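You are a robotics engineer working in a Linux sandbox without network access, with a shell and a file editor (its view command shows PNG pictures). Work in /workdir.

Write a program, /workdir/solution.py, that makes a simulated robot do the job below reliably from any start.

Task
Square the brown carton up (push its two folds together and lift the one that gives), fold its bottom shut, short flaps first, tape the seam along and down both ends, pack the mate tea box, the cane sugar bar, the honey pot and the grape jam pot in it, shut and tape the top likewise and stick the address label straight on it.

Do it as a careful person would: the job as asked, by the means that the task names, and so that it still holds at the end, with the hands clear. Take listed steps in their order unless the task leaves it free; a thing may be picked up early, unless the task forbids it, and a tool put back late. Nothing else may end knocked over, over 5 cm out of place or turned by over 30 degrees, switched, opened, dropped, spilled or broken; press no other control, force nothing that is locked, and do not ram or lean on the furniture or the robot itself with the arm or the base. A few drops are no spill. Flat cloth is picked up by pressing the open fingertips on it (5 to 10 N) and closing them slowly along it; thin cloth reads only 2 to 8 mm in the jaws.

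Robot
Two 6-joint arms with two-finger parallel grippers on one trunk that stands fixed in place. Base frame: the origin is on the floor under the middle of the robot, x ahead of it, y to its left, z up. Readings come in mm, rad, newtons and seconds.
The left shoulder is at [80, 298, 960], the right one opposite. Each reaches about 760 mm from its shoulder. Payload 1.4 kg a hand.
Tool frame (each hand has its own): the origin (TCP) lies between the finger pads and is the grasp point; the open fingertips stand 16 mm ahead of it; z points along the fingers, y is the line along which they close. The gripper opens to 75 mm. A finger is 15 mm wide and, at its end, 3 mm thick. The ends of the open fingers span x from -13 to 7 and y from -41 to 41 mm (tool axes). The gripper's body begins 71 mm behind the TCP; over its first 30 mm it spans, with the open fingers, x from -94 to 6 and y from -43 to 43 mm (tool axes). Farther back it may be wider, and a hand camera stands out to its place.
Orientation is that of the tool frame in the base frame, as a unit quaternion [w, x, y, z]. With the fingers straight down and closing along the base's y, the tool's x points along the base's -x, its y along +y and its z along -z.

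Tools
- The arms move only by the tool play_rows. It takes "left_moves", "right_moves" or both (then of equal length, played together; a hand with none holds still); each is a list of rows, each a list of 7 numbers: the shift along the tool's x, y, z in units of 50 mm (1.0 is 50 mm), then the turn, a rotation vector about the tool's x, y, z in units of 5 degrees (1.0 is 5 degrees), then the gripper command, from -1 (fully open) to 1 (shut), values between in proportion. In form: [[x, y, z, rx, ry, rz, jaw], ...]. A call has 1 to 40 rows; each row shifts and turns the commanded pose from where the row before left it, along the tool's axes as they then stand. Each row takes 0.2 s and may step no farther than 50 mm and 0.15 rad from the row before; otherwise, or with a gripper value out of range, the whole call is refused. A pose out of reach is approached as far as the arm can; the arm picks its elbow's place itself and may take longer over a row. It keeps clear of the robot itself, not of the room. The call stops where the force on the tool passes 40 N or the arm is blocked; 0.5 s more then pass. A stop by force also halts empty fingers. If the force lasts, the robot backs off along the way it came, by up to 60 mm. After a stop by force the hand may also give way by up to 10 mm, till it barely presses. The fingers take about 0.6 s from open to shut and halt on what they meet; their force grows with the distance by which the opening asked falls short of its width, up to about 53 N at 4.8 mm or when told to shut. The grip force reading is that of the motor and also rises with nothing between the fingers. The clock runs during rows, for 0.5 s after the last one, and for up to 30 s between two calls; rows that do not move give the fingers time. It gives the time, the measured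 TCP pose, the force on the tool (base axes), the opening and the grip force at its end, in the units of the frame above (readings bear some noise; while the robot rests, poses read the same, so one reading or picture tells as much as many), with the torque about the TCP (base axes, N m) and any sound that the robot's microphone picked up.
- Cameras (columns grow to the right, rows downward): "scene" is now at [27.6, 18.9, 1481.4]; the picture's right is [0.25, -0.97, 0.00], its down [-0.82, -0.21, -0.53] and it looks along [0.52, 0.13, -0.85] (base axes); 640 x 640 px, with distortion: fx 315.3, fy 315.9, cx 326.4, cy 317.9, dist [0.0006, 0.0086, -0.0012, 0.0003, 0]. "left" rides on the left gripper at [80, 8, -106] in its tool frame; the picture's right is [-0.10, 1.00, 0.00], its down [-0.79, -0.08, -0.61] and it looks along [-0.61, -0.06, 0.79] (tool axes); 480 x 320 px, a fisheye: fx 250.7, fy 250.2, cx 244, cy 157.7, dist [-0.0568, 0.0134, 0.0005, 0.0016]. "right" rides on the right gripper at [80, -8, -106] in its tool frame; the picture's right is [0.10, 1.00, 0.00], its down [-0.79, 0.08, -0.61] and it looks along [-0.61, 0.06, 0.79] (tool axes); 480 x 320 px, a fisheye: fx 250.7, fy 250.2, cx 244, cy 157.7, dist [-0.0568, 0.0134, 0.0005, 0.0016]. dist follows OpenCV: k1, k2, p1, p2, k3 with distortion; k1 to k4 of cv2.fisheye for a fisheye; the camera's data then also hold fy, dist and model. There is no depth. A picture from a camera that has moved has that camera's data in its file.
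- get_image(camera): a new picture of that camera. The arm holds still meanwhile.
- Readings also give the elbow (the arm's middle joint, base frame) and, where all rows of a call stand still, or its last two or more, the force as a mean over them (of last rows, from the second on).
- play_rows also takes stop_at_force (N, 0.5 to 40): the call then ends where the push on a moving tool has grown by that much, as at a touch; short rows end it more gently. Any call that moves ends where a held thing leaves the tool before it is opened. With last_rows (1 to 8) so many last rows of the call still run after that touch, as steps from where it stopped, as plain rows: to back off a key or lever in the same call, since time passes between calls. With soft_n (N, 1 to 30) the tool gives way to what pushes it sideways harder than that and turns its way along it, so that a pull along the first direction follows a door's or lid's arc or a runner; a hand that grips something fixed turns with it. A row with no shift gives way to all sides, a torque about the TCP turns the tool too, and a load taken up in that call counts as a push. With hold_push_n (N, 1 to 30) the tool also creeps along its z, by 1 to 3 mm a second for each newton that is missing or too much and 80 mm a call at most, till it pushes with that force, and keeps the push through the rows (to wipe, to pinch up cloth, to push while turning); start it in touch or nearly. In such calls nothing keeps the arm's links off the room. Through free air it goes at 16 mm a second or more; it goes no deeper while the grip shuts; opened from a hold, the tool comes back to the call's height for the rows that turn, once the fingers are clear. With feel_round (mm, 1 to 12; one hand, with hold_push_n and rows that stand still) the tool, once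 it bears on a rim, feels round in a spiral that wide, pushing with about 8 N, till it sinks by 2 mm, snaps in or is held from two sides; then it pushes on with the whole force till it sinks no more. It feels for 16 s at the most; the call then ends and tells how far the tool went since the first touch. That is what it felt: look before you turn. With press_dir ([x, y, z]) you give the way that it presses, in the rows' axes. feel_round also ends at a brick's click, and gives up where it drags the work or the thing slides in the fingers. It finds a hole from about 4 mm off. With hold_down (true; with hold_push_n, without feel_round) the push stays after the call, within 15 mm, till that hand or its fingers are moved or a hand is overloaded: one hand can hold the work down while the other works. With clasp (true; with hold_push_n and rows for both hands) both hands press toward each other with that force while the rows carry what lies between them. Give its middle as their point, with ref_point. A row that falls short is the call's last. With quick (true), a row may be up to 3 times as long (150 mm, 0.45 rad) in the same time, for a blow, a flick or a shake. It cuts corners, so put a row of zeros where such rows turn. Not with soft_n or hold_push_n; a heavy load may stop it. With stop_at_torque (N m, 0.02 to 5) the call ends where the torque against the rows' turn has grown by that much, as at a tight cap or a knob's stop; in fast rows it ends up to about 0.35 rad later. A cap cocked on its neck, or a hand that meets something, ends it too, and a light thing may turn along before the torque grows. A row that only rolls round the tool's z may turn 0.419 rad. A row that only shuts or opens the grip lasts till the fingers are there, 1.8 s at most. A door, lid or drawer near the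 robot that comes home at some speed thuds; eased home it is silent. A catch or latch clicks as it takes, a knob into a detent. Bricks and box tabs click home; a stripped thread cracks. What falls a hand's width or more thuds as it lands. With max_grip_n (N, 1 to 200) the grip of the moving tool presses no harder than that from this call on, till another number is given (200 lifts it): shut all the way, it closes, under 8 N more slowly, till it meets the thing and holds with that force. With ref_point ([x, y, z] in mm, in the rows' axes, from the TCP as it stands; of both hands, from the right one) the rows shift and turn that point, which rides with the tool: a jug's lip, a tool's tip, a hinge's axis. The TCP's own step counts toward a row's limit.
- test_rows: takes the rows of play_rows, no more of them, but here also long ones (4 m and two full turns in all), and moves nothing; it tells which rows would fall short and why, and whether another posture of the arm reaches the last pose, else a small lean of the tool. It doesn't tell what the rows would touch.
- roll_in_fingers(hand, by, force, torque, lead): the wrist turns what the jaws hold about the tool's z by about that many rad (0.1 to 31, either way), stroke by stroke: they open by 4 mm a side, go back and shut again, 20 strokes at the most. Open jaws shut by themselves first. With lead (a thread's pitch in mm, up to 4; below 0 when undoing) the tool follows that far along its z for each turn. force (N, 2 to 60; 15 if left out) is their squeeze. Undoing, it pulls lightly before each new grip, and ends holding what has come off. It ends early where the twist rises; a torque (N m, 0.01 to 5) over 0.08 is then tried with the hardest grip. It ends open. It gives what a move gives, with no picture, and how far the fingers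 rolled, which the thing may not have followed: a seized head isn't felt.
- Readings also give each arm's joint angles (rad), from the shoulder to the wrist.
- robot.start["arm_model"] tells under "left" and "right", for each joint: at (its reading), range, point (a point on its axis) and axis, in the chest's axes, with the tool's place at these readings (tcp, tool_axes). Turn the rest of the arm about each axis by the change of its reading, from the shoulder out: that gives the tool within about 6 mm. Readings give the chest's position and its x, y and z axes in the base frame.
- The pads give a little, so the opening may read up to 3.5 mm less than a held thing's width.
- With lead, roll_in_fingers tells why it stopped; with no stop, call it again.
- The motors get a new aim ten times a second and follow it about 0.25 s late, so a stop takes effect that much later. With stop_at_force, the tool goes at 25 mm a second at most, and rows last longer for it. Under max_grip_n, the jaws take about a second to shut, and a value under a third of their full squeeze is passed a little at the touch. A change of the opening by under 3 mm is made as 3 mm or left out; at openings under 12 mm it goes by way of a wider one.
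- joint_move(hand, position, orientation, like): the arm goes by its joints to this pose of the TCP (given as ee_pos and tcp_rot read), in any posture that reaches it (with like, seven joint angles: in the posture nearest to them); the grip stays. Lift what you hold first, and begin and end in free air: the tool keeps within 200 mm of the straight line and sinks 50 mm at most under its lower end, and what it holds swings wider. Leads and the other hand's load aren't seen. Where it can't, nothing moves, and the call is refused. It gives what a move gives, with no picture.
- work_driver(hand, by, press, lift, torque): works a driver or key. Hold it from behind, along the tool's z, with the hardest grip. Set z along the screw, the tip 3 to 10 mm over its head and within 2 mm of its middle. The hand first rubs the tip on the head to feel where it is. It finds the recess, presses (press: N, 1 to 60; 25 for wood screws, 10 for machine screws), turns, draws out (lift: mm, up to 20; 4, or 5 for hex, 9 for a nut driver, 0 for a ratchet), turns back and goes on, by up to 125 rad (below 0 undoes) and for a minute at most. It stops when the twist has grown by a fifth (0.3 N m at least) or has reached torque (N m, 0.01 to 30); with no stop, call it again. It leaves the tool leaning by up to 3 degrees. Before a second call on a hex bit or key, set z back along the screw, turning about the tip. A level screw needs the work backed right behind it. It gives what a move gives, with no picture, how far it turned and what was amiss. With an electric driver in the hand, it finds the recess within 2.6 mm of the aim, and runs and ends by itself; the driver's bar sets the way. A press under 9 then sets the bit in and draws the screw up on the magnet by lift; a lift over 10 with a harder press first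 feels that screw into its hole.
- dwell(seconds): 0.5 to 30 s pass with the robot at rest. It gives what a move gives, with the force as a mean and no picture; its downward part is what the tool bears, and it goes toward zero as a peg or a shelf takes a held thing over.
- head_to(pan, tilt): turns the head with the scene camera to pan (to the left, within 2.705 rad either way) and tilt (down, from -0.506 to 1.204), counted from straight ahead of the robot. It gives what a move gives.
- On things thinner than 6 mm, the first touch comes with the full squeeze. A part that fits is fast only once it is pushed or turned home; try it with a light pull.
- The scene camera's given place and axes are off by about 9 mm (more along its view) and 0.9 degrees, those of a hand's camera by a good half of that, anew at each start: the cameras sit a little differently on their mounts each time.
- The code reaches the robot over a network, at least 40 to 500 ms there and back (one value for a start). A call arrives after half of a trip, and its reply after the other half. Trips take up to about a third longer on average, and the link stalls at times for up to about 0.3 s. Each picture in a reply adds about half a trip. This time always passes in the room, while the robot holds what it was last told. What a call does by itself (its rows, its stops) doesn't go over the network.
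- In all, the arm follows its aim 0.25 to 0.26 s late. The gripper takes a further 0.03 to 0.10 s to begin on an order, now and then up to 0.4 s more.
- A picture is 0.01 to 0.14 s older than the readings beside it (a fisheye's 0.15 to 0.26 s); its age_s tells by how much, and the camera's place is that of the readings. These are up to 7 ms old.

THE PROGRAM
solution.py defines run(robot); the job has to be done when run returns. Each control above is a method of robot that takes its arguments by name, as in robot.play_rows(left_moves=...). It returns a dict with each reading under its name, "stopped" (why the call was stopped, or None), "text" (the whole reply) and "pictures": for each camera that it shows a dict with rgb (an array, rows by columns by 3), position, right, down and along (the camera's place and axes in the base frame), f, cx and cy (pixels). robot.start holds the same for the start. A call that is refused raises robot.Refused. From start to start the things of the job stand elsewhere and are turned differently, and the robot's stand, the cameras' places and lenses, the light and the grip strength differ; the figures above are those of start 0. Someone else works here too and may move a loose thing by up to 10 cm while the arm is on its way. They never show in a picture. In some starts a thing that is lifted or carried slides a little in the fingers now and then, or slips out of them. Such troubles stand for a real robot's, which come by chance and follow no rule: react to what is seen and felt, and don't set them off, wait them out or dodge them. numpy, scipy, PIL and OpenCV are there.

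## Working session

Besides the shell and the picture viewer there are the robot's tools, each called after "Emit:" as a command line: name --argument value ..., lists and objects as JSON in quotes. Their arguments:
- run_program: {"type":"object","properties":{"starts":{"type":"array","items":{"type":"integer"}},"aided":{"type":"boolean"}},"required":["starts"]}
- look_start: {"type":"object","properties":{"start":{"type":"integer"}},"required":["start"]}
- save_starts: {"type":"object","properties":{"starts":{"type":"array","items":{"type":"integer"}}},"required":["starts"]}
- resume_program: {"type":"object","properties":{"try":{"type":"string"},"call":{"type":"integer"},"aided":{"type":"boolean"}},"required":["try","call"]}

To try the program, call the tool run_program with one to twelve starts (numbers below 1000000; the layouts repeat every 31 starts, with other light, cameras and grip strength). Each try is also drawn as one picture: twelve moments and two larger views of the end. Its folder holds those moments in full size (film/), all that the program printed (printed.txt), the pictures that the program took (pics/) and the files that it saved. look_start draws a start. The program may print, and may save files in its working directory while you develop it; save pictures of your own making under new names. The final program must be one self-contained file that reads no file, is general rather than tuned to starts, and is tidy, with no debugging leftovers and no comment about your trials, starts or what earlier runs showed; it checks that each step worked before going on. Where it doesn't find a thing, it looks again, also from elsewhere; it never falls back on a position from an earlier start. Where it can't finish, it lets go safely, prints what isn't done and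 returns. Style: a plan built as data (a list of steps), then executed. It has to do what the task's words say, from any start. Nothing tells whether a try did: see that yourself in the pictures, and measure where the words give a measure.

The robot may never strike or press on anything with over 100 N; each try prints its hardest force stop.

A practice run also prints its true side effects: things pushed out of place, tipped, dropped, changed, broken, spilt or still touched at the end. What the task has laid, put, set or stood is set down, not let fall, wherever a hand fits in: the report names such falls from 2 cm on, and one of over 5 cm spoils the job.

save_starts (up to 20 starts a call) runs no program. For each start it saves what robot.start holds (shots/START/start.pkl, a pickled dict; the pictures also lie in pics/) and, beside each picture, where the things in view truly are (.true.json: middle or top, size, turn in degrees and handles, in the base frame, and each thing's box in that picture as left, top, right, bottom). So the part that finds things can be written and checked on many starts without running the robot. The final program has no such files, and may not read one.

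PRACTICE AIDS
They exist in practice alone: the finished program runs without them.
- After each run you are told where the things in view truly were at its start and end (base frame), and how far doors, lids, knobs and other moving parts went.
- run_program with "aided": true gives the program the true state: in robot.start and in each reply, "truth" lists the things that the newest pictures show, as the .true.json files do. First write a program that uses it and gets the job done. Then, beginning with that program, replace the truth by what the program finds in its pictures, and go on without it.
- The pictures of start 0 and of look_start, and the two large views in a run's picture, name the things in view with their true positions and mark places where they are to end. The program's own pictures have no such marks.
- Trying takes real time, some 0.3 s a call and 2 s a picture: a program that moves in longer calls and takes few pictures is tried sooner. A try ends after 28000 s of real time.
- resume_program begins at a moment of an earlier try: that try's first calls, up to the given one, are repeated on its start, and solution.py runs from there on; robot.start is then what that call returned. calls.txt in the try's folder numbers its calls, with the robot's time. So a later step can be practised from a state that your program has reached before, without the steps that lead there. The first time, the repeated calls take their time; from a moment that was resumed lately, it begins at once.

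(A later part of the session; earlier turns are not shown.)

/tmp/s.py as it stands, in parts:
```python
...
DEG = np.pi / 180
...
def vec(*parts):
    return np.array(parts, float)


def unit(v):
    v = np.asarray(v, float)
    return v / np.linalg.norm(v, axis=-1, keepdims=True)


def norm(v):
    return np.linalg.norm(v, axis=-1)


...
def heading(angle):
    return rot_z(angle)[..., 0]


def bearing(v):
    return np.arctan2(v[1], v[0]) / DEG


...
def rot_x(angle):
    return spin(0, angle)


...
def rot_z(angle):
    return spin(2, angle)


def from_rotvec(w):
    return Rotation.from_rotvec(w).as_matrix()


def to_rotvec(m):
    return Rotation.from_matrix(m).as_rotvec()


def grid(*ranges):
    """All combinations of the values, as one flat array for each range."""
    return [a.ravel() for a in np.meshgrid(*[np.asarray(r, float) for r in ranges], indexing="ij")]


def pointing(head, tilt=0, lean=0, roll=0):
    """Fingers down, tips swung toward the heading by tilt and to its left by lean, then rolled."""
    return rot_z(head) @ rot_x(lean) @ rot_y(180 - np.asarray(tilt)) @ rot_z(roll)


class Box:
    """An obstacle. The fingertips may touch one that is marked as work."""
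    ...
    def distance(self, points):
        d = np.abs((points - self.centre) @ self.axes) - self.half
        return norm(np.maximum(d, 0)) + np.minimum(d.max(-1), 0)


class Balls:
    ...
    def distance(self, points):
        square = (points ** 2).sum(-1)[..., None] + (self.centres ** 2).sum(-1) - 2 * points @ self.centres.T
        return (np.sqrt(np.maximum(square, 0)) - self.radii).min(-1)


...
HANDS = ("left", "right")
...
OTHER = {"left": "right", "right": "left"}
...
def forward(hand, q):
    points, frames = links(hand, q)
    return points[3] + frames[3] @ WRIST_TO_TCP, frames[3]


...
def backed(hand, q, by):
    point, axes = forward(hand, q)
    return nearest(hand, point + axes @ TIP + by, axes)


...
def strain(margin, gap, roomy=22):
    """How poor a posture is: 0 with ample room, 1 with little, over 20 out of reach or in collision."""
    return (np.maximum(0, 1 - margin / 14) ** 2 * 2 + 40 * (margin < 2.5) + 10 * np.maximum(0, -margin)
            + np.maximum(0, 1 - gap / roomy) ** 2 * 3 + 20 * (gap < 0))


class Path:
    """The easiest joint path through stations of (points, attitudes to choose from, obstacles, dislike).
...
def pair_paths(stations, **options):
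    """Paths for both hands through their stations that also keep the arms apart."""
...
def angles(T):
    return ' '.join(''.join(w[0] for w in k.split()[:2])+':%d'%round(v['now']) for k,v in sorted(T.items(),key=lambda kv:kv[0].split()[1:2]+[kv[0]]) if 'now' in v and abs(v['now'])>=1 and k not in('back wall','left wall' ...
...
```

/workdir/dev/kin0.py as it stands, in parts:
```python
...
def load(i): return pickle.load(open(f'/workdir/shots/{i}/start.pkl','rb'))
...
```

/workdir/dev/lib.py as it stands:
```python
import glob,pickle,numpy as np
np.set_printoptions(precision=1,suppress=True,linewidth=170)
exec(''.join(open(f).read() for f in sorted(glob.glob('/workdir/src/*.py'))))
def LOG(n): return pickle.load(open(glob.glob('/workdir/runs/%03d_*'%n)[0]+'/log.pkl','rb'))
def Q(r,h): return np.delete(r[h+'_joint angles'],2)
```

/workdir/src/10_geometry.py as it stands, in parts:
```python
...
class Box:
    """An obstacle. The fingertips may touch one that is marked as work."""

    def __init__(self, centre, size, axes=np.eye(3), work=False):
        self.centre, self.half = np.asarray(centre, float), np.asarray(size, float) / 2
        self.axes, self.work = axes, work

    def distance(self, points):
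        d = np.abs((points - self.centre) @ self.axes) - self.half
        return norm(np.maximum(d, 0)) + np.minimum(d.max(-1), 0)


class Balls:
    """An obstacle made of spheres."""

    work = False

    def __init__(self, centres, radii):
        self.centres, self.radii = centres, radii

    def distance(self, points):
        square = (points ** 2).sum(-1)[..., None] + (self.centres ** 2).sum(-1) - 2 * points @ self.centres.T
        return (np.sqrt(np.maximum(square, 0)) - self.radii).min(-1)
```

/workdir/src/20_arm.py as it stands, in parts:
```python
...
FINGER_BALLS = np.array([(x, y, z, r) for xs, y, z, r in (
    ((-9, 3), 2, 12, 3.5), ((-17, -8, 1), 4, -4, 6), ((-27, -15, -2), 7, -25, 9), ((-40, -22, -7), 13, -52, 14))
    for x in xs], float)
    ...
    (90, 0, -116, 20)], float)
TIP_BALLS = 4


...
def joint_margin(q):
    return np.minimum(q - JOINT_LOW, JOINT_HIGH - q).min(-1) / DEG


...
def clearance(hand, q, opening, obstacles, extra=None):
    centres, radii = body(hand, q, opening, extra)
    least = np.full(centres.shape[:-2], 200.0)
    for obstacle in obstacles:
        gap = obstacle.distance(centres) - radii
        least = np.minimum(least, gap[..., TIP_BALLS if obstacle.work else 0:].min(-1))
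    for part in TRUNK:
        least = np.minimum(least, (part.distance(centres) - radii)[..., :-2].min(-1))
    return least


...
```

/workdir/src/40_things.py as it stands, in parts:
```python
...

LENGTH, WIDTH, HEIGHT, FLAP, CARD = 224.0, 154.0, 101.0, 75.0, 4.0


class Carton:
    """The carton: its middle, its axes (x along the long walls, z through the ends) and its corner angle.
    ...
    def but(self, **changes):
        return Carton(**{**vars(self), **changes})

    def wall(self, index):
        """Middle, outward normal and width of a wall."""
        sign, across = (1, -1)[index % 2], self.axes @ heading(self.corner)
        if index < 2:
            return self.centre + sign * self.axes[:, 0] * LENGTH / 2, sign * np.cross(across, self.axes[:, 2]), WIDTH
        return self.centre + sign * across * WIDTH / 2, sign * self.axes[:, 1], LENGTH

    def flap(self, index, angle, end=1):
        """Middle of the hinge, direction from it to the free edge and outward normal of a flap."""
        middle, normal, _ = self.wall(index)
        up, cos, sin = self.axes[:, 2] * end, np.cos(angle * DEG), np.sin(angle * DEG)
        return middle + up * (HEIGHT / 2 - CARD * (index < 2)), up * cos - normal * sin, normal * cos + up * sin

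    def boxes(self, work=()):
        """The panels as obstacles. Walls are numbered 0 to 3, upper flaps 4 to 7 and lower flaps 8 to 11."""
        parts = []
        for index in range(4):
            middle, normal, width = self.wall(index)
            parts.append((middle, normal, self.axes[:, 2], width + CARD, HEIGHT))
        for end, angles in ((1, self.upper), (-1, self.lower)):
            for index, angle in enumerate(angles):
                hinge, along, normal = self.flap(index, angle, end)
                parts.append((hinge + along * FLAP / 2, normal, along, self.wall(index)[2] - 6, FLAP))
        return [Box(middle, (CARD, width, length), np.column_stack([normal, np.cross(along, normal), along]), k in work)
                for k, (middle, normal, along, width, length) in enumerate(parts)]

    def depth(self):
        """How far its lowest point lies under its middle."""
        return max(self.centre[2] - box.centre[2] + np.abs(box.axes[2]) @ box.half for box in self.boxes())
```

View /workdir/v/a.png

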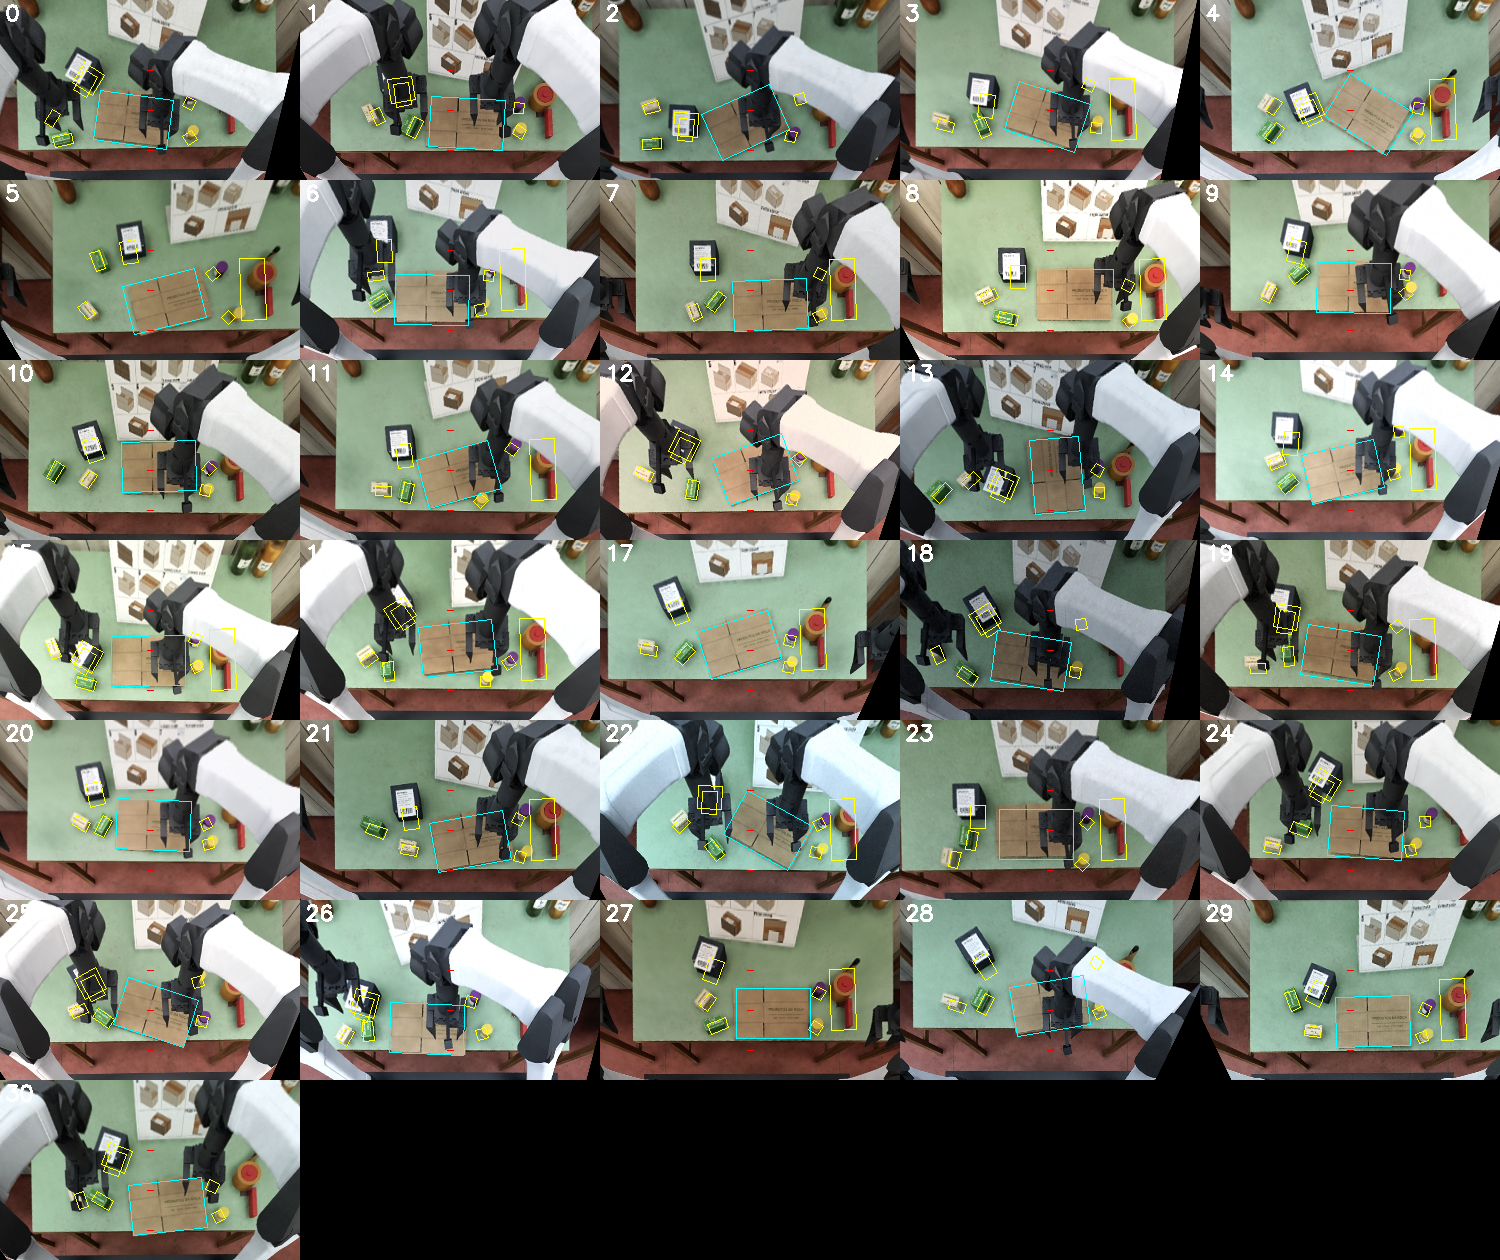

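```bash
cd /workdir; cut -c1-110 runs/011_*/printed.txt | grep -v "tip" | head -16;  for r in 026 027 032 035 042; do echo "== $r"; sed -n '/^def main/,$p' runs/${r}_*/solution.py | head -22|cut -c1-220; cut -c1-150 runs/${r}_*/out.txt 2>/dev/null| tail -n 12; done; python3 - <<'EOF'
exec(open('/workdir/dev/lib.py').read())
L=LOG(46)['log']; print([(e['n'],e['reply']['left_gripper_width'],e['reply']['left_grasp_force']) for e in L if e['name']=='play_rows'][:12])
L=LOG(47)['log']; print([(e['n'],e['reply']['right_gripper_width'],e['reply']['right_grasp_force']) for e in L if e['name']=='play_rows'][:5])
EOF
```

```text
      (0, 4) bb:0 fb:0 lb:0 rb:0 bt:0 ft:0 lt:0 bw:178 lw:2 rw:2 ([423.0, 1.0, 742.0], -76.0, 0)
      (2, 8) bb:0 fb:0 lb:0 rb:0 bt:0 ft:0 lt:0 bw:178 lw:2 rw:2 ([420.0, 0.0, 742.0], -75.0, 0)
      (5, 10) bb:0 fb:0 lb:0 rb:0 bt:0 ft:0 lt:0 bw:178 lw:2 rw:2 ([418.0, -1.0, 742.0], -75.0, 0)
      (8, 12) bb:0 fb:0 lb:0 rb:0 bt:0 ft:0 lt:0 bw:178 lw:2 rw:2 ([417.0, -1.0, 744.0], -75.0, 1)
      (15, 10) bb:0 fb:0 lb:0 rb:0 bt:0 ft:0 lt:0 bw:178 lw:2 rw:2 ([416.0, -2.0, 747.0], -75.0, 3)
      (30, 6) bb:0 fb:0 lb:0 rb:0 bt:0 ft:0 lt:0 bw:178 lw:2 rw:2 ([415.0, 0.0, 758.0], -75.0, 9)
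      (45, 4) bb:0 fb:0 lb:0 rb:0 bt:0 ft:0 lt:0 bw:178 lw:2 rw:2 ([416.0, 5.0, 769.0], -74.0, 14)
      (60, 3) bb:0 fb:0 lb:0 rb:0 bt:0 ft:0 lt:0 bw:178 lw:2 rw:2 ([418.0, 10.0, 778.0], -73.0, 19)
      (75, 3) bb:0 fb:0 lb:0 rb:0 bt:0 ft:0 lt:0 bw:178 lw:2 rw:2 ([420.0, 15.0, 786.0], -71.0, 24)
      (90, 3) bb:0 fb:0 lb:0 rb:0 bt:0 ft:0 lt:0 bw:94 lw:85 rw:85 ([428.0, 8.0, 743.0], -77.0, 0)
      (105, 3) bb:0 fb:0 lb:0 rb:0 bt:0 ft:0 lt:0 bw:75 lw:104 rw:104 ([424.0, 7.0, 743.0], -79.0, 1)
       bb:0 fb:0 lb:0 rb:0 bt:0 ft:0 lt:0 rt:0 bw:98 lw:82 rw:82 ([424.0, 6.0, 743.0], -79.0, 1)
       bb:0 fb:0 lb:0 rb:0 bt:0 ft:0 lt:0 rt:0 bw:97 lw:82 rw:82 ([424.0, 6.0, 743.0], -79.0, 1)
       bb:0 fb:0 lb:0 rb:0 bt:0 ft:0 lt:0 rt:0 bw:97 lw:82 rw:82 ([424.0, 5.0, 743.0], -79.0, 1)
== 026
def main(a):
    u=heading(-77); o=true_obstacles()
    a.shift('left',-u*50+Z*30); a.shift('right',u*30); pic('scene'); state('free')
    c=true_carton(); c.axes=rot_z(-77)@rot_x(-90)
    for spot,head in (((450,-50),-40),((450,-20),-60),((430,0),-79)):
        t=time.time(); p=clasp_plan(c,0,-90,spot,head,o,c.axes.T@vec(0,0,15)); log(head,p and p[-1],time.time()-t)
        if p and p[0]<5: break
    clasp_run(a,p,c,o)
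#60 free ft:1 rw:86 (433, 3, 742, -77, 0)
-40 (np.float64(0.5379575772606806), np.float64(1.4338844441115846)) 0.4119291305541992
clasp (np.float64(0.5379575772606806), np.float64(1.4338844441115846)) left 45 [32.5 32.5 25.  17.5 10.  10.  10.  10.  10.  17.5 17.5 25.  25. ]
#63 at ft:1 rw:86 (433, 3, 742, -77, 0) l[400 138 832] F[ 2.6 -1.9 -1.7] r[ 466 -144  835] F[ 0.3  0.6 -0.2]
#64 touch ft:1 rw:86 (441, 7, 742, -72, 0) l[409 106 829] F[ 3.2 -3.5 -2.3] r[ 464 -114  829] F[-0.2  2.9 -0.5]
#65 clasp ft:1 rw:84 (442, 6, 745, -72, 2) l[409 104 838] F[ 2.8 -6.8 -0.3] r[ 461 -113  834] F[-1.   6.7  1.2]
#66 lift ft:1 rw:60 (404, 13, 821, -57, 30) l[400  94 925] F[ 0.8 -1.6  0.7] r[ 451 -102  919] F[-0.3  2.8  0.9]
#67 turn ft:1 rw:60 (405, -49, 877, -8, 89) l[395  68 929] F[ 1.7 -1.5  0.1] r[487 -96 918] F[1.2 1.8 0.1]
#69 turn ft:1 rw:66 (451, -89, 866, 5, 90) l[392  34 930] F[ 1.8 -2.8 -1.3] r[516 -89 907] F[ 0.4  0.9 -0.2]
#71 down lb:1 ft:1 rw:65 (456, -91, 866, 8, 90) l[395  30 895] F[-0.1  0.6 -0.2] r[516 -89 876] F[ 0.4  1.3 -0.8]
#73 off lb:1 ft:1 rw:65 (456, -91, 866, 8, 90) l[348  53 863] F[-1.   2.   1.2] r[ 570 -131  866] F[0.7 0.2 0.4]
== 027
def main(a):
    o=true_obstacles(); c=true_carton(); F=SPY.T['front bottom flap']; log(F)
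    x=heading(8); n=heading(-82); H=vec(456,-91,916)
    def st(ang,s,gap):
        d=Z*np.cos(ang*DEG)-n*np.sin(ang*DEG); m=n*np.cos(ang*DEG)+Z*np.sin(ang*DEG)
        return H+d*s+m*(4+gap),d,m
    a.shift('right',Z*150)
    # pinch and lift
    tl=np.arange(-10,61,10)
    S=[(H+Z*z,np.array([pointing(8,t,0,r) for t in tl for r in (0,180)]),o,0) for z in (110,45,100)]
    q,pk,w=best_path('right',S,40); log(w,pk)
    a.travel('right',q[0],o+c.boxes(),40); a.play({'right':q[1]},pace=15); pic('scene'); state('over','right')
    a.grip('right',0); pic('scene'); state('pinched %.1f'%a.opening('right'),'right')
    p,R=forward('right',q[1])
    for dz in (20,40,60,80):
        a.play({'right':inverse('right',p+Z*dz,R,at=0)[0]},pace=10); pic('scene'); state('lift %d'%dz,'right')
    a.play({'right':q[1]},pace=10); pic('scene'); state('down','right')
    a.grip('right',40); a.play({'right':q[0]},pace=15); pic('scene'); state('off','right')
{'name': 'brown carton front bottom flap', 'centre': [456.0, -91.0, 955.0], 'handles': [[421.0, -96.0, 985.0]], 'moves': 'turns', 'axis': [-0.99, -0.1
0.0 [np.int64(14), np.int64(12), np.int64(14)]
#77 over lb:1 ft:1 rw:65 (456, -91, 866, 8, 90) r[457 -92 964] F[ 0.4  0.2 -0.7]
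#79 pinched 2.4 fb:4 ft:1 rw:65 (456, -91, 867, 11, 90) r[457 -92 964] F[ 0.4  0.2 -0.7]
#81 lift 20 fb:1 ft:1 rw:65 (454, -95, 878, 11, 93) r[456 -93 975] F[-1.9 -0.3  2. ]
#83 lift 40 fb:-1 ft:1 rw:65 (449, -102, 892, 11, 97) r[453 -95 989] F[-1.   0.1  2.5]
#85 lift 60 fb:-1 ft:1 rw:65 (449, -102, 911, 11, 97) r[ 453  -94 1008] F[-1.4 -0.   2.6]
#87 lift 80 fb:-1 ft:1 rw:65 (450, -102, 932, 11, 97) r[ 454  -94 1029] F[-1.3  0.   2.4]
#89 down fb:3 ft:1 rw:65 (456, -93, 869, 11, 91) r[457 -92 966] F[ 1.3  0.5 -1.3]
#92 off fb:1 ft:1 rw:73 (457, -96, 866, 11, 90) r[ 457  -93 1021] F[-1.5 -0.3  1.8]
== 032
def main(a):
    o=true_obstacles(); c=see('start')
    for i in range(2):
        if abs(c.corner-90)>4: true_up(a,c,o,90+(90-c.corner)*.2); c=see('trued')
    A=[(0,30),(0,0)]+[(x,0) for x in range(15,136,15)]
    P=fold_plan(c,0,A,o); a.begin(P,o+c.boxes())
    for k in range(1,8):
        a.follow(P,[k],10); c=see('fold %d'%A[k][0],*HANDS)
        if min(c.upper[:2])<A[k][0]-35: return
    for k in (6,5,4,3): a.follow(P,[k],10); see('back %d'%A[k][0],*HANDS)
    a.follow(P,[4,5,6,7],10)
    for k in range(8,11): a.follow(P,[k],10); see('fold %d'%A[k][0],*HANDS)
    for k in (9,8,7,6,5): a.follow(P,[k],10); see('back %d'%A[k][0],*HANDS)
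#102 start C[445 -32 866] yaw -49 up [ 0  0 57] corner 74 U[ 0  0 -2  1] L[0 0 1 1]
true_up [[('left', np.float64(0.4), np.float64(0.3), 100), ('right', np.float64(0.0), np.float64(0.2), 46)], [('left', np.float64(0.0), np.float64(0.3
#109 trued C[446 -31 866] yaw -47 up [ 0  0 57] corner 94 U[ 1  0 -1  1] L[0 0 1 1]
true_up [[('left', np.float64(0.2), np.float64(0.3), 101), ('right', np.float64(0.0), np.float64(0.2), 46)], [('left', np.float64(0.0), np.float64(0.2
#116 trued C[444 -28 866] yaw -47 up [ 0  0 57] corner 92 U[ 1 -1 -1  1] L[0 0 1 1]
left strain 0.4 [[45, 0, 0], [45, 0, 0], [45, 0, 0], [15, 0, 0]]
right strain 1.5 [[0, -30, 180], [15, -30, 150], [0, -30, 120], [15, -15, 90]]
#120 fold 0 C[442 -25 866] yaw -47 up [ 0  0 57] corner 90 U[ 1 -1 -1  1] L[0 0 1 1] l[361  61 969] F[ 0.3 -0.4 -0.1] r[ 529 -118  971] F[0.  0.3 0.3]
#122 fold 15 C[443 -27 866] yaw -47 up [ 0  0 57] corner 88 U[ 5  6 -1  1] L[0 0 1 1] l[370  52 965] F[ 0.1 -0.5  0.5] r[ 526 -113  969] F[-0.3  1.6 -
#124 fold 30 C[411 -46 866] yaw -27 up [ 0  0 57] corner 59 U[ 5  4 -1  0] L[0 0 1 1] l[379  42 959] F[ 1.2 -1.7 -0.4] r[ 515 -101  968] F[-1.   1.4 -
#126 fold 45 C[410 -39 866] yaw -24 up [ 0  0 57] corner 44 U[ 4  2 -1  0] L[0 0 1 0] l[386  33 946] F[ 1.5 -1.6  0.1] r[507 -93 959] F[-0.7  1.9 -1.2
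== 035
def main(a):
    o=true_obstacles(); c=see('start')
    A=[(0,40),(0,10)]+[(x,0) for x in range(15,136,15)]
    P=pushed(pad_plan(c,0,A,o),c,0,A,2); a.begin(P,o+c.boxes())
    a.follow(P,[1],10)
    for ks in ([2,3],[4,5],[6,7]): a.follow(P,ks,10); c=see('fold %d'%A[ks[-1]][0],*HANDS)
    if min(c.upper[:2])<50: return
    for k in (8,9,10): a.follow(P,[k],10); see('fold %d'%A[k][0],*HANDS)
    for k in (8,6,4): a.follow(P,[k+1,k],10); see('back %d'%A[k][0],*HANDS)
    a.follow(P,[3,2,1,0]); a.call('dwell',seconds=20); see('dwell')
right strain 0.8 [[-10, -30, 90], [-10, -20, 90], [0, -20, 90], [20, -20, 90], [20, -20, 90], [10, -20, 90]]
left strain 0.8 [[20, 0, 270], [10, 0, 270], [10, 0, 270], [20, 0, 270], [20, 20, 270], [10, 20, 270]]
#122 fold 30 C[444 -28 866] yaw -47 up [ 0  0 57] corner 92 U[13 15 -1  1] L[0 0 1 1] l[394  27 973] F[ 2.1 -2.8 -3.6] r[497 -85 966] F[-2.5  3.2 -1.3
#124 fold 60 C[445 -28 866] yaw -47 up [ 0  0 57] corner 92 U[44 57 -1  1] L[0 0 1 1] l[418   5 954] F[ 1.  -1.9 -2.7] r[478 -67 957] F[-1.2  2.8 -4.5
#126 fold 90 C[445 -27 866] yaw -47 up [ 0  0 57] corner 92 U[86 81  1  1] L[0 0 1 1] l[422  -3 934] F[ 1.2 -1.9 -5.8] r[466 -56 928] F[ 0.5  1.2 -3.9
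#128 fold 105 C[445 -27 866] yaw -47 up [ 0  0 57] corner 92 U[103 108   1   1] L[0 0 1 1] l[420  -4 913] F[ 0.8 -0.3 -3.9] r[467 -58 913] F[ 0.8  0.9
#130 fold 120 C[445 -27 866] yaw -47 up [ 0  0 57] corner 92 U[122 126   1   1] L[0 0 1 1] l[415   1 896] F[ 0.4 -0.1 -3.2] r[472 -60 892] F[ 1.  -0.2
#132 fold 135 C[445 -28 866] yaw -47 up [ 0  0 57] corner 92 U[131 139   1   1] L[0 0 1 1] l[411   7 882] F[-0.3  0.7 -3.4] r[476 -65 884] F[ 1.2 -0.2
#134 back 105 C[444 -27 866] yaw -47 up [ 0  0 57] corner 91 U[110 115   1   1] L[0 0 1 1] l[419  -3 904] F[-1.   0.5 -0.8] r[469 -58 906] F[-0.2  0.2
#136 back 75 C[447 -21 866] yaw -50 up [ 0  0 57] corner 91 U[83 83 -2  1] L[0 0 1 1] l[419  -2 931] F[-0.5  0.6  0.7] r[464 -56 933] F[ 0.1  0.3 -0.8
#138 back 45 C[447 -20 866] yaw -51 up [ 0  0 57] corner 91 U[75 79 -2  1] L[0 0 1 0] l[416   4 958] F[-0.1  0.1 -0.2] r[469 -62 946] F[-0.1 -0.4  1. 
#141 dwell C[447 -20 866] yaw -51 up [ 0  0 57] corner 91 U[75 79 -2  1] L[0 0 1 0]
== 042
def main(a):
    o=true_obstacles(); c=true_carton()
    A=[(77,30),(77,10),(90,0),(105,0),(120,0),(128,0)]
    P=pushed(pad_plan(c,0,A,o,s=55,w=20),c,0,A,2); a.begin(P,o+c.boxes())
    a.follow(P,[1,2,3,4,5],10); see('down',*HANDS)
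    for k in range(3): a.call('dwell',seconds=30); see('dwell',*HANDS)
    a.follow(P,[4,3,2,1,0],10); see('up')
    a.call('dwell',seconds=30); see('later')
    for k in range(4): a.follow(P,[1,2,3,4,5,4,3,2,1],15)
    a.follow(P,[0]); see('pumped')
left strain 0.4 [[20, 0, 270], [20, 10, 270], [10, 20, 270]]
right strain 0.4 [[10, -20, 90], [20, -20, 90], [10, -20, 90]]
#145 down C[443 -19 866] yaw -50 up [ 0  0 57] corner 87 U[131 131   0   1] L[0 0 1 0] l[412  26 884] F[-0.5  0.3 -2.3] r[483 -67 885] F[ 1.1 -0.3 -2.
#147 dwell C[443 -19 866] yaw -50 up [ 0  0 57] corner 87 U[131 131   0   1] L[0 0 1 0] l[411  26 884] F[-0.5  0.3 -2.4] r[483 -67 885] F[ 1.  -0.4 -2
#149 dwell C[443 -19 866] yaw -50 up [ 0  0 57] corner 87 U[131 131   0   1] L[0 0 1 0] l[411  26 884] F[-0.5  0.4 -2.3] r[483 -67 885] F[ 1.  -0.4 -2
#151 dwell C[443 -19 866] yaw -50 up [ 0  0 57] corner 87 U[131 131   0   1] L[0 0 1 0] l[411  26 884] F[-0.6  0.4 -2.3] r[483 -67 885] F[ 1.  -0.4 -2
#153 up C[448 -14 866] yaw -54 up [ 0  0 57] corner 88 U[79 79 -2  1] L[0 0 1 0]
#155 later C[448 -14 866] yaw -54 up [ 0  0 57] corner 88 U[79 79 -2  1] L[0 0 1 0]
#161 pumped C[448 -15 866] yaw -55 up [ 0  0 57] corner 88 U[79 81  0  1] L[0 0 1 0]
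[(162, 19.6, 0.1), (163, 39.6, 0.0), (164, 39.6, 0.0), (165, 2.8, 51.5), (166, 2.8, 51.5), (167, 2.8, 51.2), (169, 2.8, 50.5), (171, 2.8, 50.8), (172, 2.8, 50.9), (174, 2.8, 51.9), (175, 2.8, 50.9), (176, 2.8, 51.1)]
[(174, 0.0, 36.9), (175, 0.0, 36.4), (176, 0.0, 36.4), (178, 0.0, 36.2), (180, 0.0, 36.4)]
```

```bash
cd /workdir; python3 - <<'EOF'
import re
s=open('src/40_things.py').read()
s=s.replace('''LENGTH, WIDTH, HEIGHT, FLAP, CARD = 224.0, 154.0, 101.0, 75.0, 4.0
''','''TABLE = 740.0
LENGTH, WIDTH, HEIGHT, FLAP, CARD = 224.0, 154.0, 101.0, 75.0, 4.0
''')
s=s.replace('''    def wall(self, index):''','''    def folded(self, angles):
        """The same carton with the upper flaps of this dict at their angles."""
        return self.but(upper=[angles.get(index, angle) for index, angle in enumerate(self.upper)])

    def place(self, x=0.0, y=0.0, z=0.0):
        return self.centre + np.stack(np.broadcast_arrays(x, y, z), -1) @ self.axes.T

    def wall(self, index):''')
s=s.replace('''    def boxes(self, work=()):''','''    def boxes(self, work=(), skip=()):''')
s=s.replace('''enumerate(parts)]

    def depth(self):
        """How far its lowest point lies under its middle."""
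        return max(self.centre[2] - box.centre[2] + np.abs(box.axes[2]) @ box.half for box in self.boxes())
''','''enumerate(parts) if k not in skip]

    def outline(self):
        """Points along the edges of all panels."""
        along = np.linspace(-1, 1, 7)
        rim = np.array([(0, a, b) for a in along for b in (-1, 1)] + [(0, a, 0) for a in (-1, 0, 1)])
        return np.vstack([box.centre + rim * box.half @ box.axes.T for box in self.boxes()])

    def room(self, things):
        points = self.outline()
        return min(thing.distance(points).min() for thing in things)

    def rested(self, above=0.0):
        return self.but(centre=self.centre + Z * (TABLE + CARD / 2 + above - self.outline()[:, 2].min()))


def lying(front, yaw, corner):
    """The carton on the long wall whose middle is at `front`. Its end +z is the bottom."""
    axes = rot_z(yaw) @ rot_x(90)
    return Carton(vec(*front[:2], TABLE + CARD / 2) + axes @ heading(corner) * WIDTH / 2, axes, corner=corner)


def standing(x, y, yaw, **state):
    return Carton(vec(x, y, 0), rot_z(yaw), **state).rested()


def carried(first, last, above=15.0):
    """The states of the carton as it is lifted, turned and set down again."""
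    turn = to_rotvec(last.axes @ first.axes.T)
    steps = int(max(norm(turn) / (18 * DEG), norm(last.centre - first.centre) / 60, 1)) + 2
    return [first] + [first.but(centre=first.centre + (last.centre - first.centre) * part,
                                axes=from_rotvec(turn * part) @ first.axes).rested(above)
                      for part in np.linspace(0, 1, steps)] + [last]
''')
open('src/40_things.py','w').write(s)
EOF
cat > src/60_plans.py <<'EOF'
# ---------------------------------------------------------------- ways of handling the carton

FLOOR = [Box((750, 0, TABLE - 40), (940, 1500, 80))]


def worst(paths):
    return max(path.strain for path in paths)


def effort(paths):
    return sum(path.strain + path.cost for path in paths)


def tight(gap, roomy=25):
    """The strain of a carried thing that passes another at this distance."""
    return strain(90, gap, roomy)


def hands_for(first, second):
    """Which of two places each hand takes: the left one takes that which lies farther to the left."""
    return dict(zip(HANDS, (0, 1) if first[1] > second[1] else (1, 0)))


def pinch_stations(cartons, index, obstacles, tilts, places, leans=(0,)):
    """Stations for a hand that holds one upper flap through these states of the carton."""
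    tilt, lean, roll, place = grid(tilts, leans, (0, 180), places)
    stations = []
    for carton in cartons:
        hinge, along, normal = carton.flap(index, carton.upper[index])
        edge = np.cross(normal, along)
        stations.append((hinge + along * 50 + edge * place[:, None],
                         np.column_stack([edge, normal, along]) @ pointing(0, tilt, lean, roll),
                         obstacles + carton.boxes(), abs(tilt) / 200 + abs(place) / 200 + abs(lean) / 8))
    return stations


def way_out(path, position, carton, index, far=60):
    """The posture from which a hand slides on to the flap that it pinches at this position of its path."""
    q = path.q[position]
    return backed(path.hand, q, unit(carton.flap(index, carton.upper[index])[1] - forward(path.hand, q)[1][:, 2]) * far)


SQUARING = (2, 2, 2, 14, 30, 45, 60, 75, 90, 105, 122, 85)


def squaring_paths(flat, obstacles, slide, stopper):
    """One hand stops the first fold while the other lifts the second; the carton slides on by `slide`."""
    front, along, yaw = flat.wall(3)[0], flat.axes[:, 0], bearing(flat.axes[:, 0])
    states = [lying(front + along * slide * min(1, (1 - np.cos(corner * DEG)) * (step < 11) + (step == 11)), yaw, corner)
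              for step, corner in enumerate(SQUARING)]
    options = []
    for offset in (0, -30, 30):
        stations = {hand: [] for hand in HANDS}
        for step, carton in enumerate(states):
            gap, high = ((16, 75), (16, 0), (0, 0))[min(step, 2)]
            lean, roll, more = grid(range(-45, 46, 15), (90, 270), (-12, 0, 12))
            aside, across = carton.axes[:, 2] * offset + Z * high, carton.axes @ heading(carton.corner)
            first = carton.wall(3)[0] - along * (LENGTH / 2 + gap + 3) + aside
            second = carton.wall(0)[0] + across * (WIDTH / 2 - 22 * np.clip(carton.corner / 90, 0, 1) ** 2) + aside
            second = second + along * (gap + 4 + max(0, 22 * np.cos(carton.corner * DEG) * (carton.corner / 90) ** 2))
            near, dislike = obstacles + carton.boxes(work=range(12)) * (step > 3), abs(lean) / 100 + abs(more) / 30
            stations[stopper].append((first, pointing(yaw, np.clip(carton.corner - 65, 5, 52) + more, lean, roll),
                                      near, dislike))
            stations[OTHER[stopper]].append((second, pointing(yaw + 180, 3 + carton.corner / 8 + more, lean, roll),
                                             near, dislike))
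        paths = pair_paths(stations, roomy=12, above=TABLE + 4)
        options.append((effort(paths.values()) + abs(offset) / 100, paths))
    cost, paths = min(options, key=lambda option: option[0])
    return cost + tight(min(carton.room(obstacles) for carton in states[3:])), paths, states


def standing_path(tube, goal, obstacles):
    """One hand takes the lying tube by its upper long flap and stands it on its other end."""
    states = carried(tube, goal.but(corner=tube.corner))
    stations = pinch_stations(states, 2, FLOOR + obstacles, range(-80, 81, 10), range(-90, 91, 30))
    path = min((Path(hand, stations, 36, rigid=True, roomy=14) for hand in HANDS), key=lambda path: effort([path]))
    return effort([path]) + tight(min(carton.room(obstacles) for carton in states[1:])), path, states
EOF
python3 - <<'EOF'
s=open('/workdir/src/60_plans.py').read()
s=s.replace(", above=TABLE + 4)",")")
open('/workdir/src/60_plans.py','w').write(s)
EOF
cat >> dev/lib.py <<'EOF'
import json,time
def truth(i):
    T={}
    for c in ['scene','left','right']:
        for t in json.load(open(f'/workdir/shots/{i}/pics/000_{c}.true.json'))['things']: T.setdefault(t['name'],t)
    return T
def layout(i):
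    T=truth(i); th={n:Box(t['centre'],t['size'],rot_z(t['yaw'])) for n,t in T.items() if 'size' in t and 'centre' in t and 'carton' not in n}
    if 'label feeder' not in th and 'address label' in T:
        t=T['address label']; th['label feeder']=Box(vec(*t['centre'][:2],777)+rot_z(t['yaw'])@vec(0,22,0),(120,118,75),rot_z(t['yaw']))
    t=T['brown carton inside']; R=rot_z(t['yaw']); return lying(np.array(t['top'])+R@vec(0,44.5,0),t['yaw'],2),th
EOF
cat > /tmp/t.py <<'EOF'
exec(open('/workdir/dev/lib.py').read())
T=truth(0); print(T['address label'],T['label feeder'])
for i in range(31):
    flat,th=layout(i); o=list(th.values()); t=time.time(); out=[]
    for slide in (60,130):
        r=min((squaring_paths(flat,o,slide,h)+(h,) for h in (HANDS if i==13 else HANDS[:1])),key=lambda r:r[0]); out.append('%.1f %s (%.1f %.1f)'%(r[0],r[3][0],r[1]['left'].strain,r[1]['right'].strain))
    print(i,len(th),flat.wall(3)[0][:2].round(),round(bearing(flat.axes[:,0])),*out,'%.1fs'%(time.time()-t))
EOF
python3 /tmp/t.py
```

```text
{'name': 'address label', 'centre': [633.0, 322.0, 815.0], 'size': [76.0, 114.0, 0.0], 'yaw': -121.0, 'tilt': 0, 'foot_top_z': [814.0, 816.0], 'box': [254, 230, 300, 264]} {'name': 'label feeder', 'centre': [655.0, 308.0, 777.0], 'size': [120.0, 118.0, 75.0], 'yaw': -121.0, 'tilt': 0, 'foot_top_z': [740.0, 815.0], 'box': [258, 223, 313, 277]}
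0 6 [460. 157.] -98 30.5 l (23.7 2.5) 38.2 l (30.8 2.5) 2.9s
1 6 [437. -11.] -93 38.9 l (31.5 2.5) 7.3 l (2.3 2.5) 2.0s
2 6 [409.  89.] -66 44.8 l (33.8 3.3) 37.0 l (27.1 2.8) 2.0s
3 7 [487.  84.] -108 44.3 l (34.7 2.5) 30.5 l (23.7 2.5) 1.7s
4 7 [518. -30.] -122 54.4 l (36.3 2.5) 43.2 l (32.5 2.5) 1.8s
5 7 [423.  -0.] -76 7.1 l (2.3 2.6) 30.7 l (23.8 2.6) 3.0s
6 7 [452. 164.] -91 38.4 l (29.1 2.5) 7.1 l (2.2 2.5) 1.9s
7 7 [422. -26.] -88 40.2 l (32.5 2.5) 7.7 l (2.3 2.5) 2.0s
8 7 [480. -55.] -90 35.0 l (27.6 2.5) 34.9 l (27.6 2.6) 1.2s
9 6 [511.  56.] -91 30.5 l (23.6 2.5) 6.9 l (2.2 2.5) 0.9s
10 6 [516.  31.] -89 31.0 l (23.7 2.5) 7.8 l (2.2 2.5) 0.8s
11 7 [456.  29.] -74 64.9 l (32.5 3.1) 58.6 l (27.5 2.8) 1.0s
12 6 [478.  43.] -70 35.1 l (25.9 2.9) 33.3 l (24.1 2.9) 1.6s
13 6 [397. -43.] 5 383.7 r (257.0 2.3) 686.6 r (420.6 23.8) 4.4s
14 7 [474. 107.] -77 38.6 l (28.4 2.9) 31.0 l (23.7 2.8) 2.4s
15 7 [444.  83.] -89 42.8 l (32.5 2.5) 8.2 l (2.3 2.5) 2.6s
16 7 [500.  36.] -84 7.1 l (2.2 2.5) 7.8 l (2.3 2.9) 2.3s
17 7 [503. 126.] -73 41.3 l (32.5 2.9) 9.3 l (2.3 3.3) 2.2s
18 6 [456. 171.] -99 40.9 l (32.5 2.5) 42.5 l (33.8 2.5) 2.5s
19 7 [486. 119.] -99 42.4 l (32.9 2.5) 33.0 l (26.0 2.5) 1.8s
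20 6 [526.  58.] -92 45.3 l (35.3 2.5) 30.8 l (23.8 2.5) 1.2s
21 7 [431. -28.] -80 39.3 l (31.5 2.5) 31.7 l (23.8 2.6) 1.1s
22 7 [533. -23.] -119 43.2 l (32.5 2.5) 41.5 l (32.5 2.5) 1.8s
23 7 [480. 145.] -90 40.0 l (32.5 2.5) 30.5 l (23.7 2.5) 1.0s
24 6 [488.  -6.] -94 8.5 l (2.2 2.5) 9.0 l (2.2 2.5) 0.9s
25 6 [510.  41.] -108 45.6 l (34.8 2.5) 31.6 l (23.7 2.5) 0.9s
26 6 [407. 189.] -92 63.0 l (32.5 2.5) 55.0 l (24.8 2.5) 2.7s
27 7 [482. -40.] -90 9.2 l (2.2 2.5) 9.8 l (2.3 2.7) 2.3s
28 6 [508.  72.] -81 7.7 l (2.2 2.8) 8.1 l (2.3 2.8) 2.2s
29 7 [440. -39.] -89 30.3 l (23.7 2.5) 7.3 l (2.3 2.5) 2.7s
30 6 [410. -14.] -84 30.9 l (23.5 2.5) 8.1 l (2.3 2.6) 2.9s
```

```bash
cd /workdir; python3 - <<'EOF'
s=open('src/10_geometry.py').read()
s=s.replace('''"""An obstacle. The fingertips may touch one that is marked as work."""

    def __init__(self, centre, size, axes=np.eye(3), work=False):''','''"""An obstacle. The first `work` spheres of a hand, counted from its fingertips, may touch it."""

    def __init__(self, centre, size, axes=np.eye(3), work=0):''').replace("    work = False\n","    work = 0\n")
open('src/10_geometry.py','w').write(s)
s=open('src/20_arm.py').read()
s=s.replace("TIP_BALLS = 4\n","TIPS, FINGERS = 4, 2 * len(FINGER_BALLS)\n").replace("gap[..., TIP_BALLS if obstacle.work else 0:]","gap[..., obstacle.work:]")
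open('src/20_arm.py','w').write(s)
s=open('src/40_things.py').read()
s=s.replace("def boxes(self, work=(), skip=()):","def boxes(self, work=(), skip=(), by=TIPS):").replace("""along]), k in work)
                for k,""","""along]),
                    by * (k in work)) for k,""")
open('src/40_things.py','w').write(s)
s=open('src/60_plans.py').read()
s=s.replace("FLOOR = [Box((750, 0, TABLE - 40), (940, 1500, 80))]","FLOOR = [Box((750, 0, TABLE - 40), (940, 1500, 80), work=TIPS)]")
s=s.replace("near, dislike = obstacles + carton.boxes(work=range(12)) * (step > 3), abs(lean) / 100 + abs(more) / 30","near = FLOOR + obstacles + carton.boxes(work=range(12), by=FINGERS)\n            dislike = abs(lean) / 100 + abs(more) / 30")
open('src/60_plans.py','w').write(s)
EOF
cat > /tmp/t.py <<'EOF'
exec(open('/workdir/dev/lib.py').read())
for i in range(31):
    flat,th=layout(i); o=list(th.values()); t=time.time(); out=[]
    for slide in (60,130):
        r=min((squaring_paths(flat,o,slide,h)+(h,) for h in (HANDS if i==13 else HANDS[:1])),key=lambda r:r[0]); out.append('%.1f %s (%.1f %.1f)'%(r[0],r[3][0],r[1]['left'].strain,r[1]['right'].strain))
    if r[0]>3.5:
      print(i,flat.wall(3)[0][:2].round(),round(bearing(flat.axes[:,0])),*out,'%.1fs'%(time.time()-t))
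      for h,p in r[1].items():
        if p.strain>2: print('   ',h,joint_margin(p.q).round().astype(int),clearance(h,p.q,0,o).round().astype(int),np.round([clearance(h,q,0,c.boxes(work=range(12),by=FINGERS)) for q,c in zip(p.q,r[2])]).astype(int))
EOF
python3 /tmp/t.py
```

```text
0 [460. 157.] -98 26.5 l (23.7 0.0) 34.2 l (30.8 0.0) 3.0s
    left [31 43 44 44 45 45 45 47 49 35 23 50] [ 88  26  29  31  38  43  58  59  48  30 -11  65] [159  84  82  76  59  38  13  17  17  13  -1  17]
1 [437. -11.] -93 35.3 l (31.9 0.1) 26.5 l (23.7 0.0) 3.1s
    left [29 33 40 40 39 38 35 49 55 40 34 67] [36  1  8 12 24 40 59 52 58 44 17 65] [159  76  82  76  59  38  13  17  17  17  -1  17]
2 [409.  89.] -66 39.9 l (31.9 0.0) 37.2 l (31.5 0.0) 3.2s
    left [47 41 44 44 60 59 56 61 55 47 40 59] [45 15 22 24 10 21 42 43 57 22  3 61] [104  82  80  74  59  38  13  17  17  17 -11  17]
3 [487.  84.] -108 37.5 l (31.9 0.1) 27.0 l (23.7 0.6) 2.8s
    left [41 57 55 55 55 56 56 57 50 35 23 27] [37 18 10 13 23 41 66 70 82 36  1 95] [157  74  80  74  57  37  12  17  17  13  -1  17]
4 [518. -30.] -122 50.1 l (36.3 0.0) 41.6 l (34.8 0.0) 2.2s
    left [58 41 37 37 38 40 41 38 34 32 32 37] [42  9 10 10 10 15 33 23 21  6  6 31] [133  74  80  74  57  37  12  17  17  10 -15  17]
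5 [423.  -0.] -76 34.5 l (31.5 0.0) 34.8 l (31.5 0.0) 2.2s
    left [43 57 56 56 55 53 50 69 62 51 42 66] [142 104 118 121 133 147 154 152 153 134 117 156] [142  84  82  76  59  38  13  17  17  17 -11  17]
6 [452. 164.] -91 34.4 l (29.1 0.0) 26.4 l (23.7 0.0) 1.3s
    left [31 16 16 16 44 44 44 48 51 36 24 52] [36  3 11 15 20 36 56 48 52 39  3 59] [159  53  60  53  59  38  13  17  17  17   8  17]
7 [422. -26.] -88 36.9 l (32.5 0.2) 34.8 l (31.5 0.0) 1.3s
    left [33 36 45 45 44 42 39 55 57 44 37 62] [47 12 15 17 25 41 60 52 59 36 28 66] [159  76  82  76  59  38  13  17  17  17 -11  17]
8 [480. -55.] -90 31.0 l (27.6 0.0) 34.9 l (31.5 0.0) 1.1s
    left [49 62 61 61 59 57 54 45 55 44 37 54] [63 25 29 31 36 45 63 52 68 29  5 74] [157  82  80  74  57  37  12  17  17  17 -11  17]
9 [511.  56.] -91 27.9 l (23.7 1.3) 26.7 l (23.7 0.3) 1.0s
    left [16 29 28 28 27 25 32 34 45 38 26 41] [68 23 31 34 41 47 42 56 63 42  8 70] [159  84  82  76  59  38  34  17  17  17   8  17]
10 [516.  31.] -89 28.3 l (23.7 1.3) 27.1 l (23.7 0.0) 1.5s
    left [39 52 51 50 49 48 45 56 54 43 31 54] [ 53  21  27  29  39  56  80  81  91  43   7 101] [157  82  80  74  57  37  12  17  17  13  -1  17]
11 [456.  29.] -74 60.8 l (31.9 0.0) 58.4 l (31.5 0.0) 1.9s
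    left [38 39 50 49 48 46 43 61 60 48 39 64] [40 10 17 21 20 20 33 30 38 32 10 42] [159  76  82  76  59  38  13  17  17  17 -11  17]
12 [478.  43.] -70 37.0 l (31.5 0.6) 37.2 l (31.5 0.7) 1.9s
    left [33 45 44 43 42 39 35 55 59 47 39 60] [ 83  47  58  60  70  84 102 104 116  80  63 119] [159  84  82  76  59  38  13  17  17  17 -11  17]
13 [397. -43.] 5 390.9 r (257.8 24.5) 644.3 r (390.2 31.5) 3.5s
    left [-3 -3 -4 -3 -1  0  2  3  5  5  6  5] [108  68  67  87 107 108 109 107 102 100  81 103] [74 17 14 15 15 14 12 10  7  4  5  7]
    right [44 58 57 57 56 54 51 70 61 49 41 65] [ 85  84 100 104 110 117 108 109 105  86  85 102] [ 85  84  82  76  59  38  13  17  17  17 -11  17]
14 [474. 107.] -77 34.0 l (28.4 0.0) 26.6 l (23.7 0.0) 2.2s
    left [35 40 47 47 46 45 43 56 55 41 34 67] [39  7 15 18 28 44 53 52 58 40 18 71] [159  76  82  76  59  38  13  17  17  17  -1  17]
15 [444.  83.] -89 38.4 l (31.9 0.2) 32.7 l (28.7 0.0) 2.4s
    left [58 58 60 60 39 38 37 47 53 38 25 53] [18  7 17 20 11 23 46 48 62 21 -8 69] [124  45  73  62  59  38  13  17  17  17   8  17]
16 [500.  36.] -84 26.3 l (23.7 0.0) 26.3 l (23.7 0.0) 2.0s
    left [24 37 35 35 34 32 28 44 55 41 35 65] [91 32 38 40 46 55 67 67 76 49 58 94] [159  84  82  76  59  38  13  17  17  17  -1  17]
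17 [503. 126.] -73 38.2 l (31.9 0.2) 27.2 l (23.7 0.1) 1.8s
    left [27 31 38 38 37 35 32 47 55 40 34 67] [37  2  9 13 24 41 59 52 59 45 15 67] [159  76  82  76  59  38  13  17  17  17  -1  17]
18 [456. 171.] -99 41.6 l (34.8 0.0) 36.4 l (31.9 0.0) 2.1s
    left [46 59 60 60 61 61 62 34 35 35 34 36] [50 23 25 25 26 32 44 14 27 13 23 28] [157  82  80  74  57  37  12  17  17  13 -12  17]
19 [486. 119.] -99 37.0 l (31.9 0.1) 29.0 l (26.0 0.0) 1.9s
    left [26 38 38 39 39 39 39 42 46 36 23 45] [43  9 23 25 36 48 68 66 66 10 -5 81] [159  84  82  76  59  38  13  17  17  17  -1  17]
20 [526.  58.] -92 38.3 l (31.9 0.5) 26.8 l (23.8 0.0) 1.5s
    left [68 68 60 60 60 59 57 38 48 37 25 45] [37  9  8 11 23 38 58 41 44 28 -1 52] [133  63  80  74  57  37  12  17  17  17   8  17]
21 [431. -28.] -80 35.3 l (31.5 0.0) 35.7 l (31.5 0.1) 1.3s
    left [36 49 48 47 46 44 40 59 60 49 40 64] [67 22 22 23 28 42 56 57 70 52 24 74] [159  84  82  76  59  38  13  17  17  17 -11  17]
22 [533. -23.] -119 42.5 l (35.2 0.0) 40.2 l (34.8 0.0) 1.1s
    left [58 62 63 63 63 64 64 61 49 32 32 54] [43  7  7  8  9 12 18 15 18 20 20 20] [133  69  65  65  50  30   8  14  17  10 -15  16]
23 [480. 145.] -90 37.7 l (31.9 0.0) 26.5 l (23.7 0.0) 1.1s
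    left [32 45 45 45 45 45 44 50 51 36 24 55] [56  8  8  8 12 26 50 52 68 17 -1 74] [159  84  82  76  59  38  13  17  17  17  -1  17]
24 [488.  -6.] -94 27.9 l (23.7 0.0) 28.3 l (23.7 0.0) 2.3s
    left [16 29 27 27 26 34 32 34 47 39 27 42] [75 44 47 47 48 45 56 63 71 38 16 74] [159  84  82  76  59  56  34  17  17  17   8  17]
25 [510.  41.] -108 41.8 l (34.8 0.1) 27.7 l (23.7 0.1) 2.6s
    left [42 54 55 55 55 55 55 57 51 35 23 28] [61 25 35 38 43 49 60 55 51 18 -1 75] [157  82  80  74  57  37  12  17  17  13  -1  17]
26 [407. 189.] -92 58.4 l (31.9 0.0) 50.9 l (24.8 0.0) 2.9s
    left [40 54 54 54 55 55 55 58 51 36 23 56] [66 15 27 30 42 61 86 89 78 22 -3 97] [159  84  82  76  59  38  13  17  17  17  -1  17]
27 [482. -40.] -90 28.6 l (23.7 0.0) 28.9 l (23.7 0.0) 2.6s
    left [19 31 29 29 27 38 35 37 49 42 37 60] [48 20 33 35 45 41 57 73 81 54 25 82] [159  84  82  76  59  56  34  17  17  17  -1  17]
28 [508.  72.] -81 26.7 l (23.7 0.0) 26.9 l (23.7 0.0) 2.4s
    left [26 38 37 37 36 34 31 46 55 40 34 66] [ 96  44  52  54  63  78 101  99 110  74  55 123] [159  84  82  76  59  38  13  17  17  17  -1  17]
29 [440. -39.] -89 26.3 l (23.7 0.0) 34.5 l (31.5 0.0) 2.9s
    left [29 41 40 40 38 36 32 50 57 44 37 58] [66 11 10 10 16 31 54 56 70 36 12 75] [159  84  82  76  59  38  13  17  17  17 -11  17]
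30 [410. -14.] -84 27.5 l (23.7 0.4) 35.1 l (31.5 0.0) 2.1s
    left [38 51 50 50 48 47 44 61 59 46 38 63] [ 81  39  50  52  61  76  99  97 107  65  49 111] [159  84  82  76  59  38  13  17  17  17 -11  17]
```

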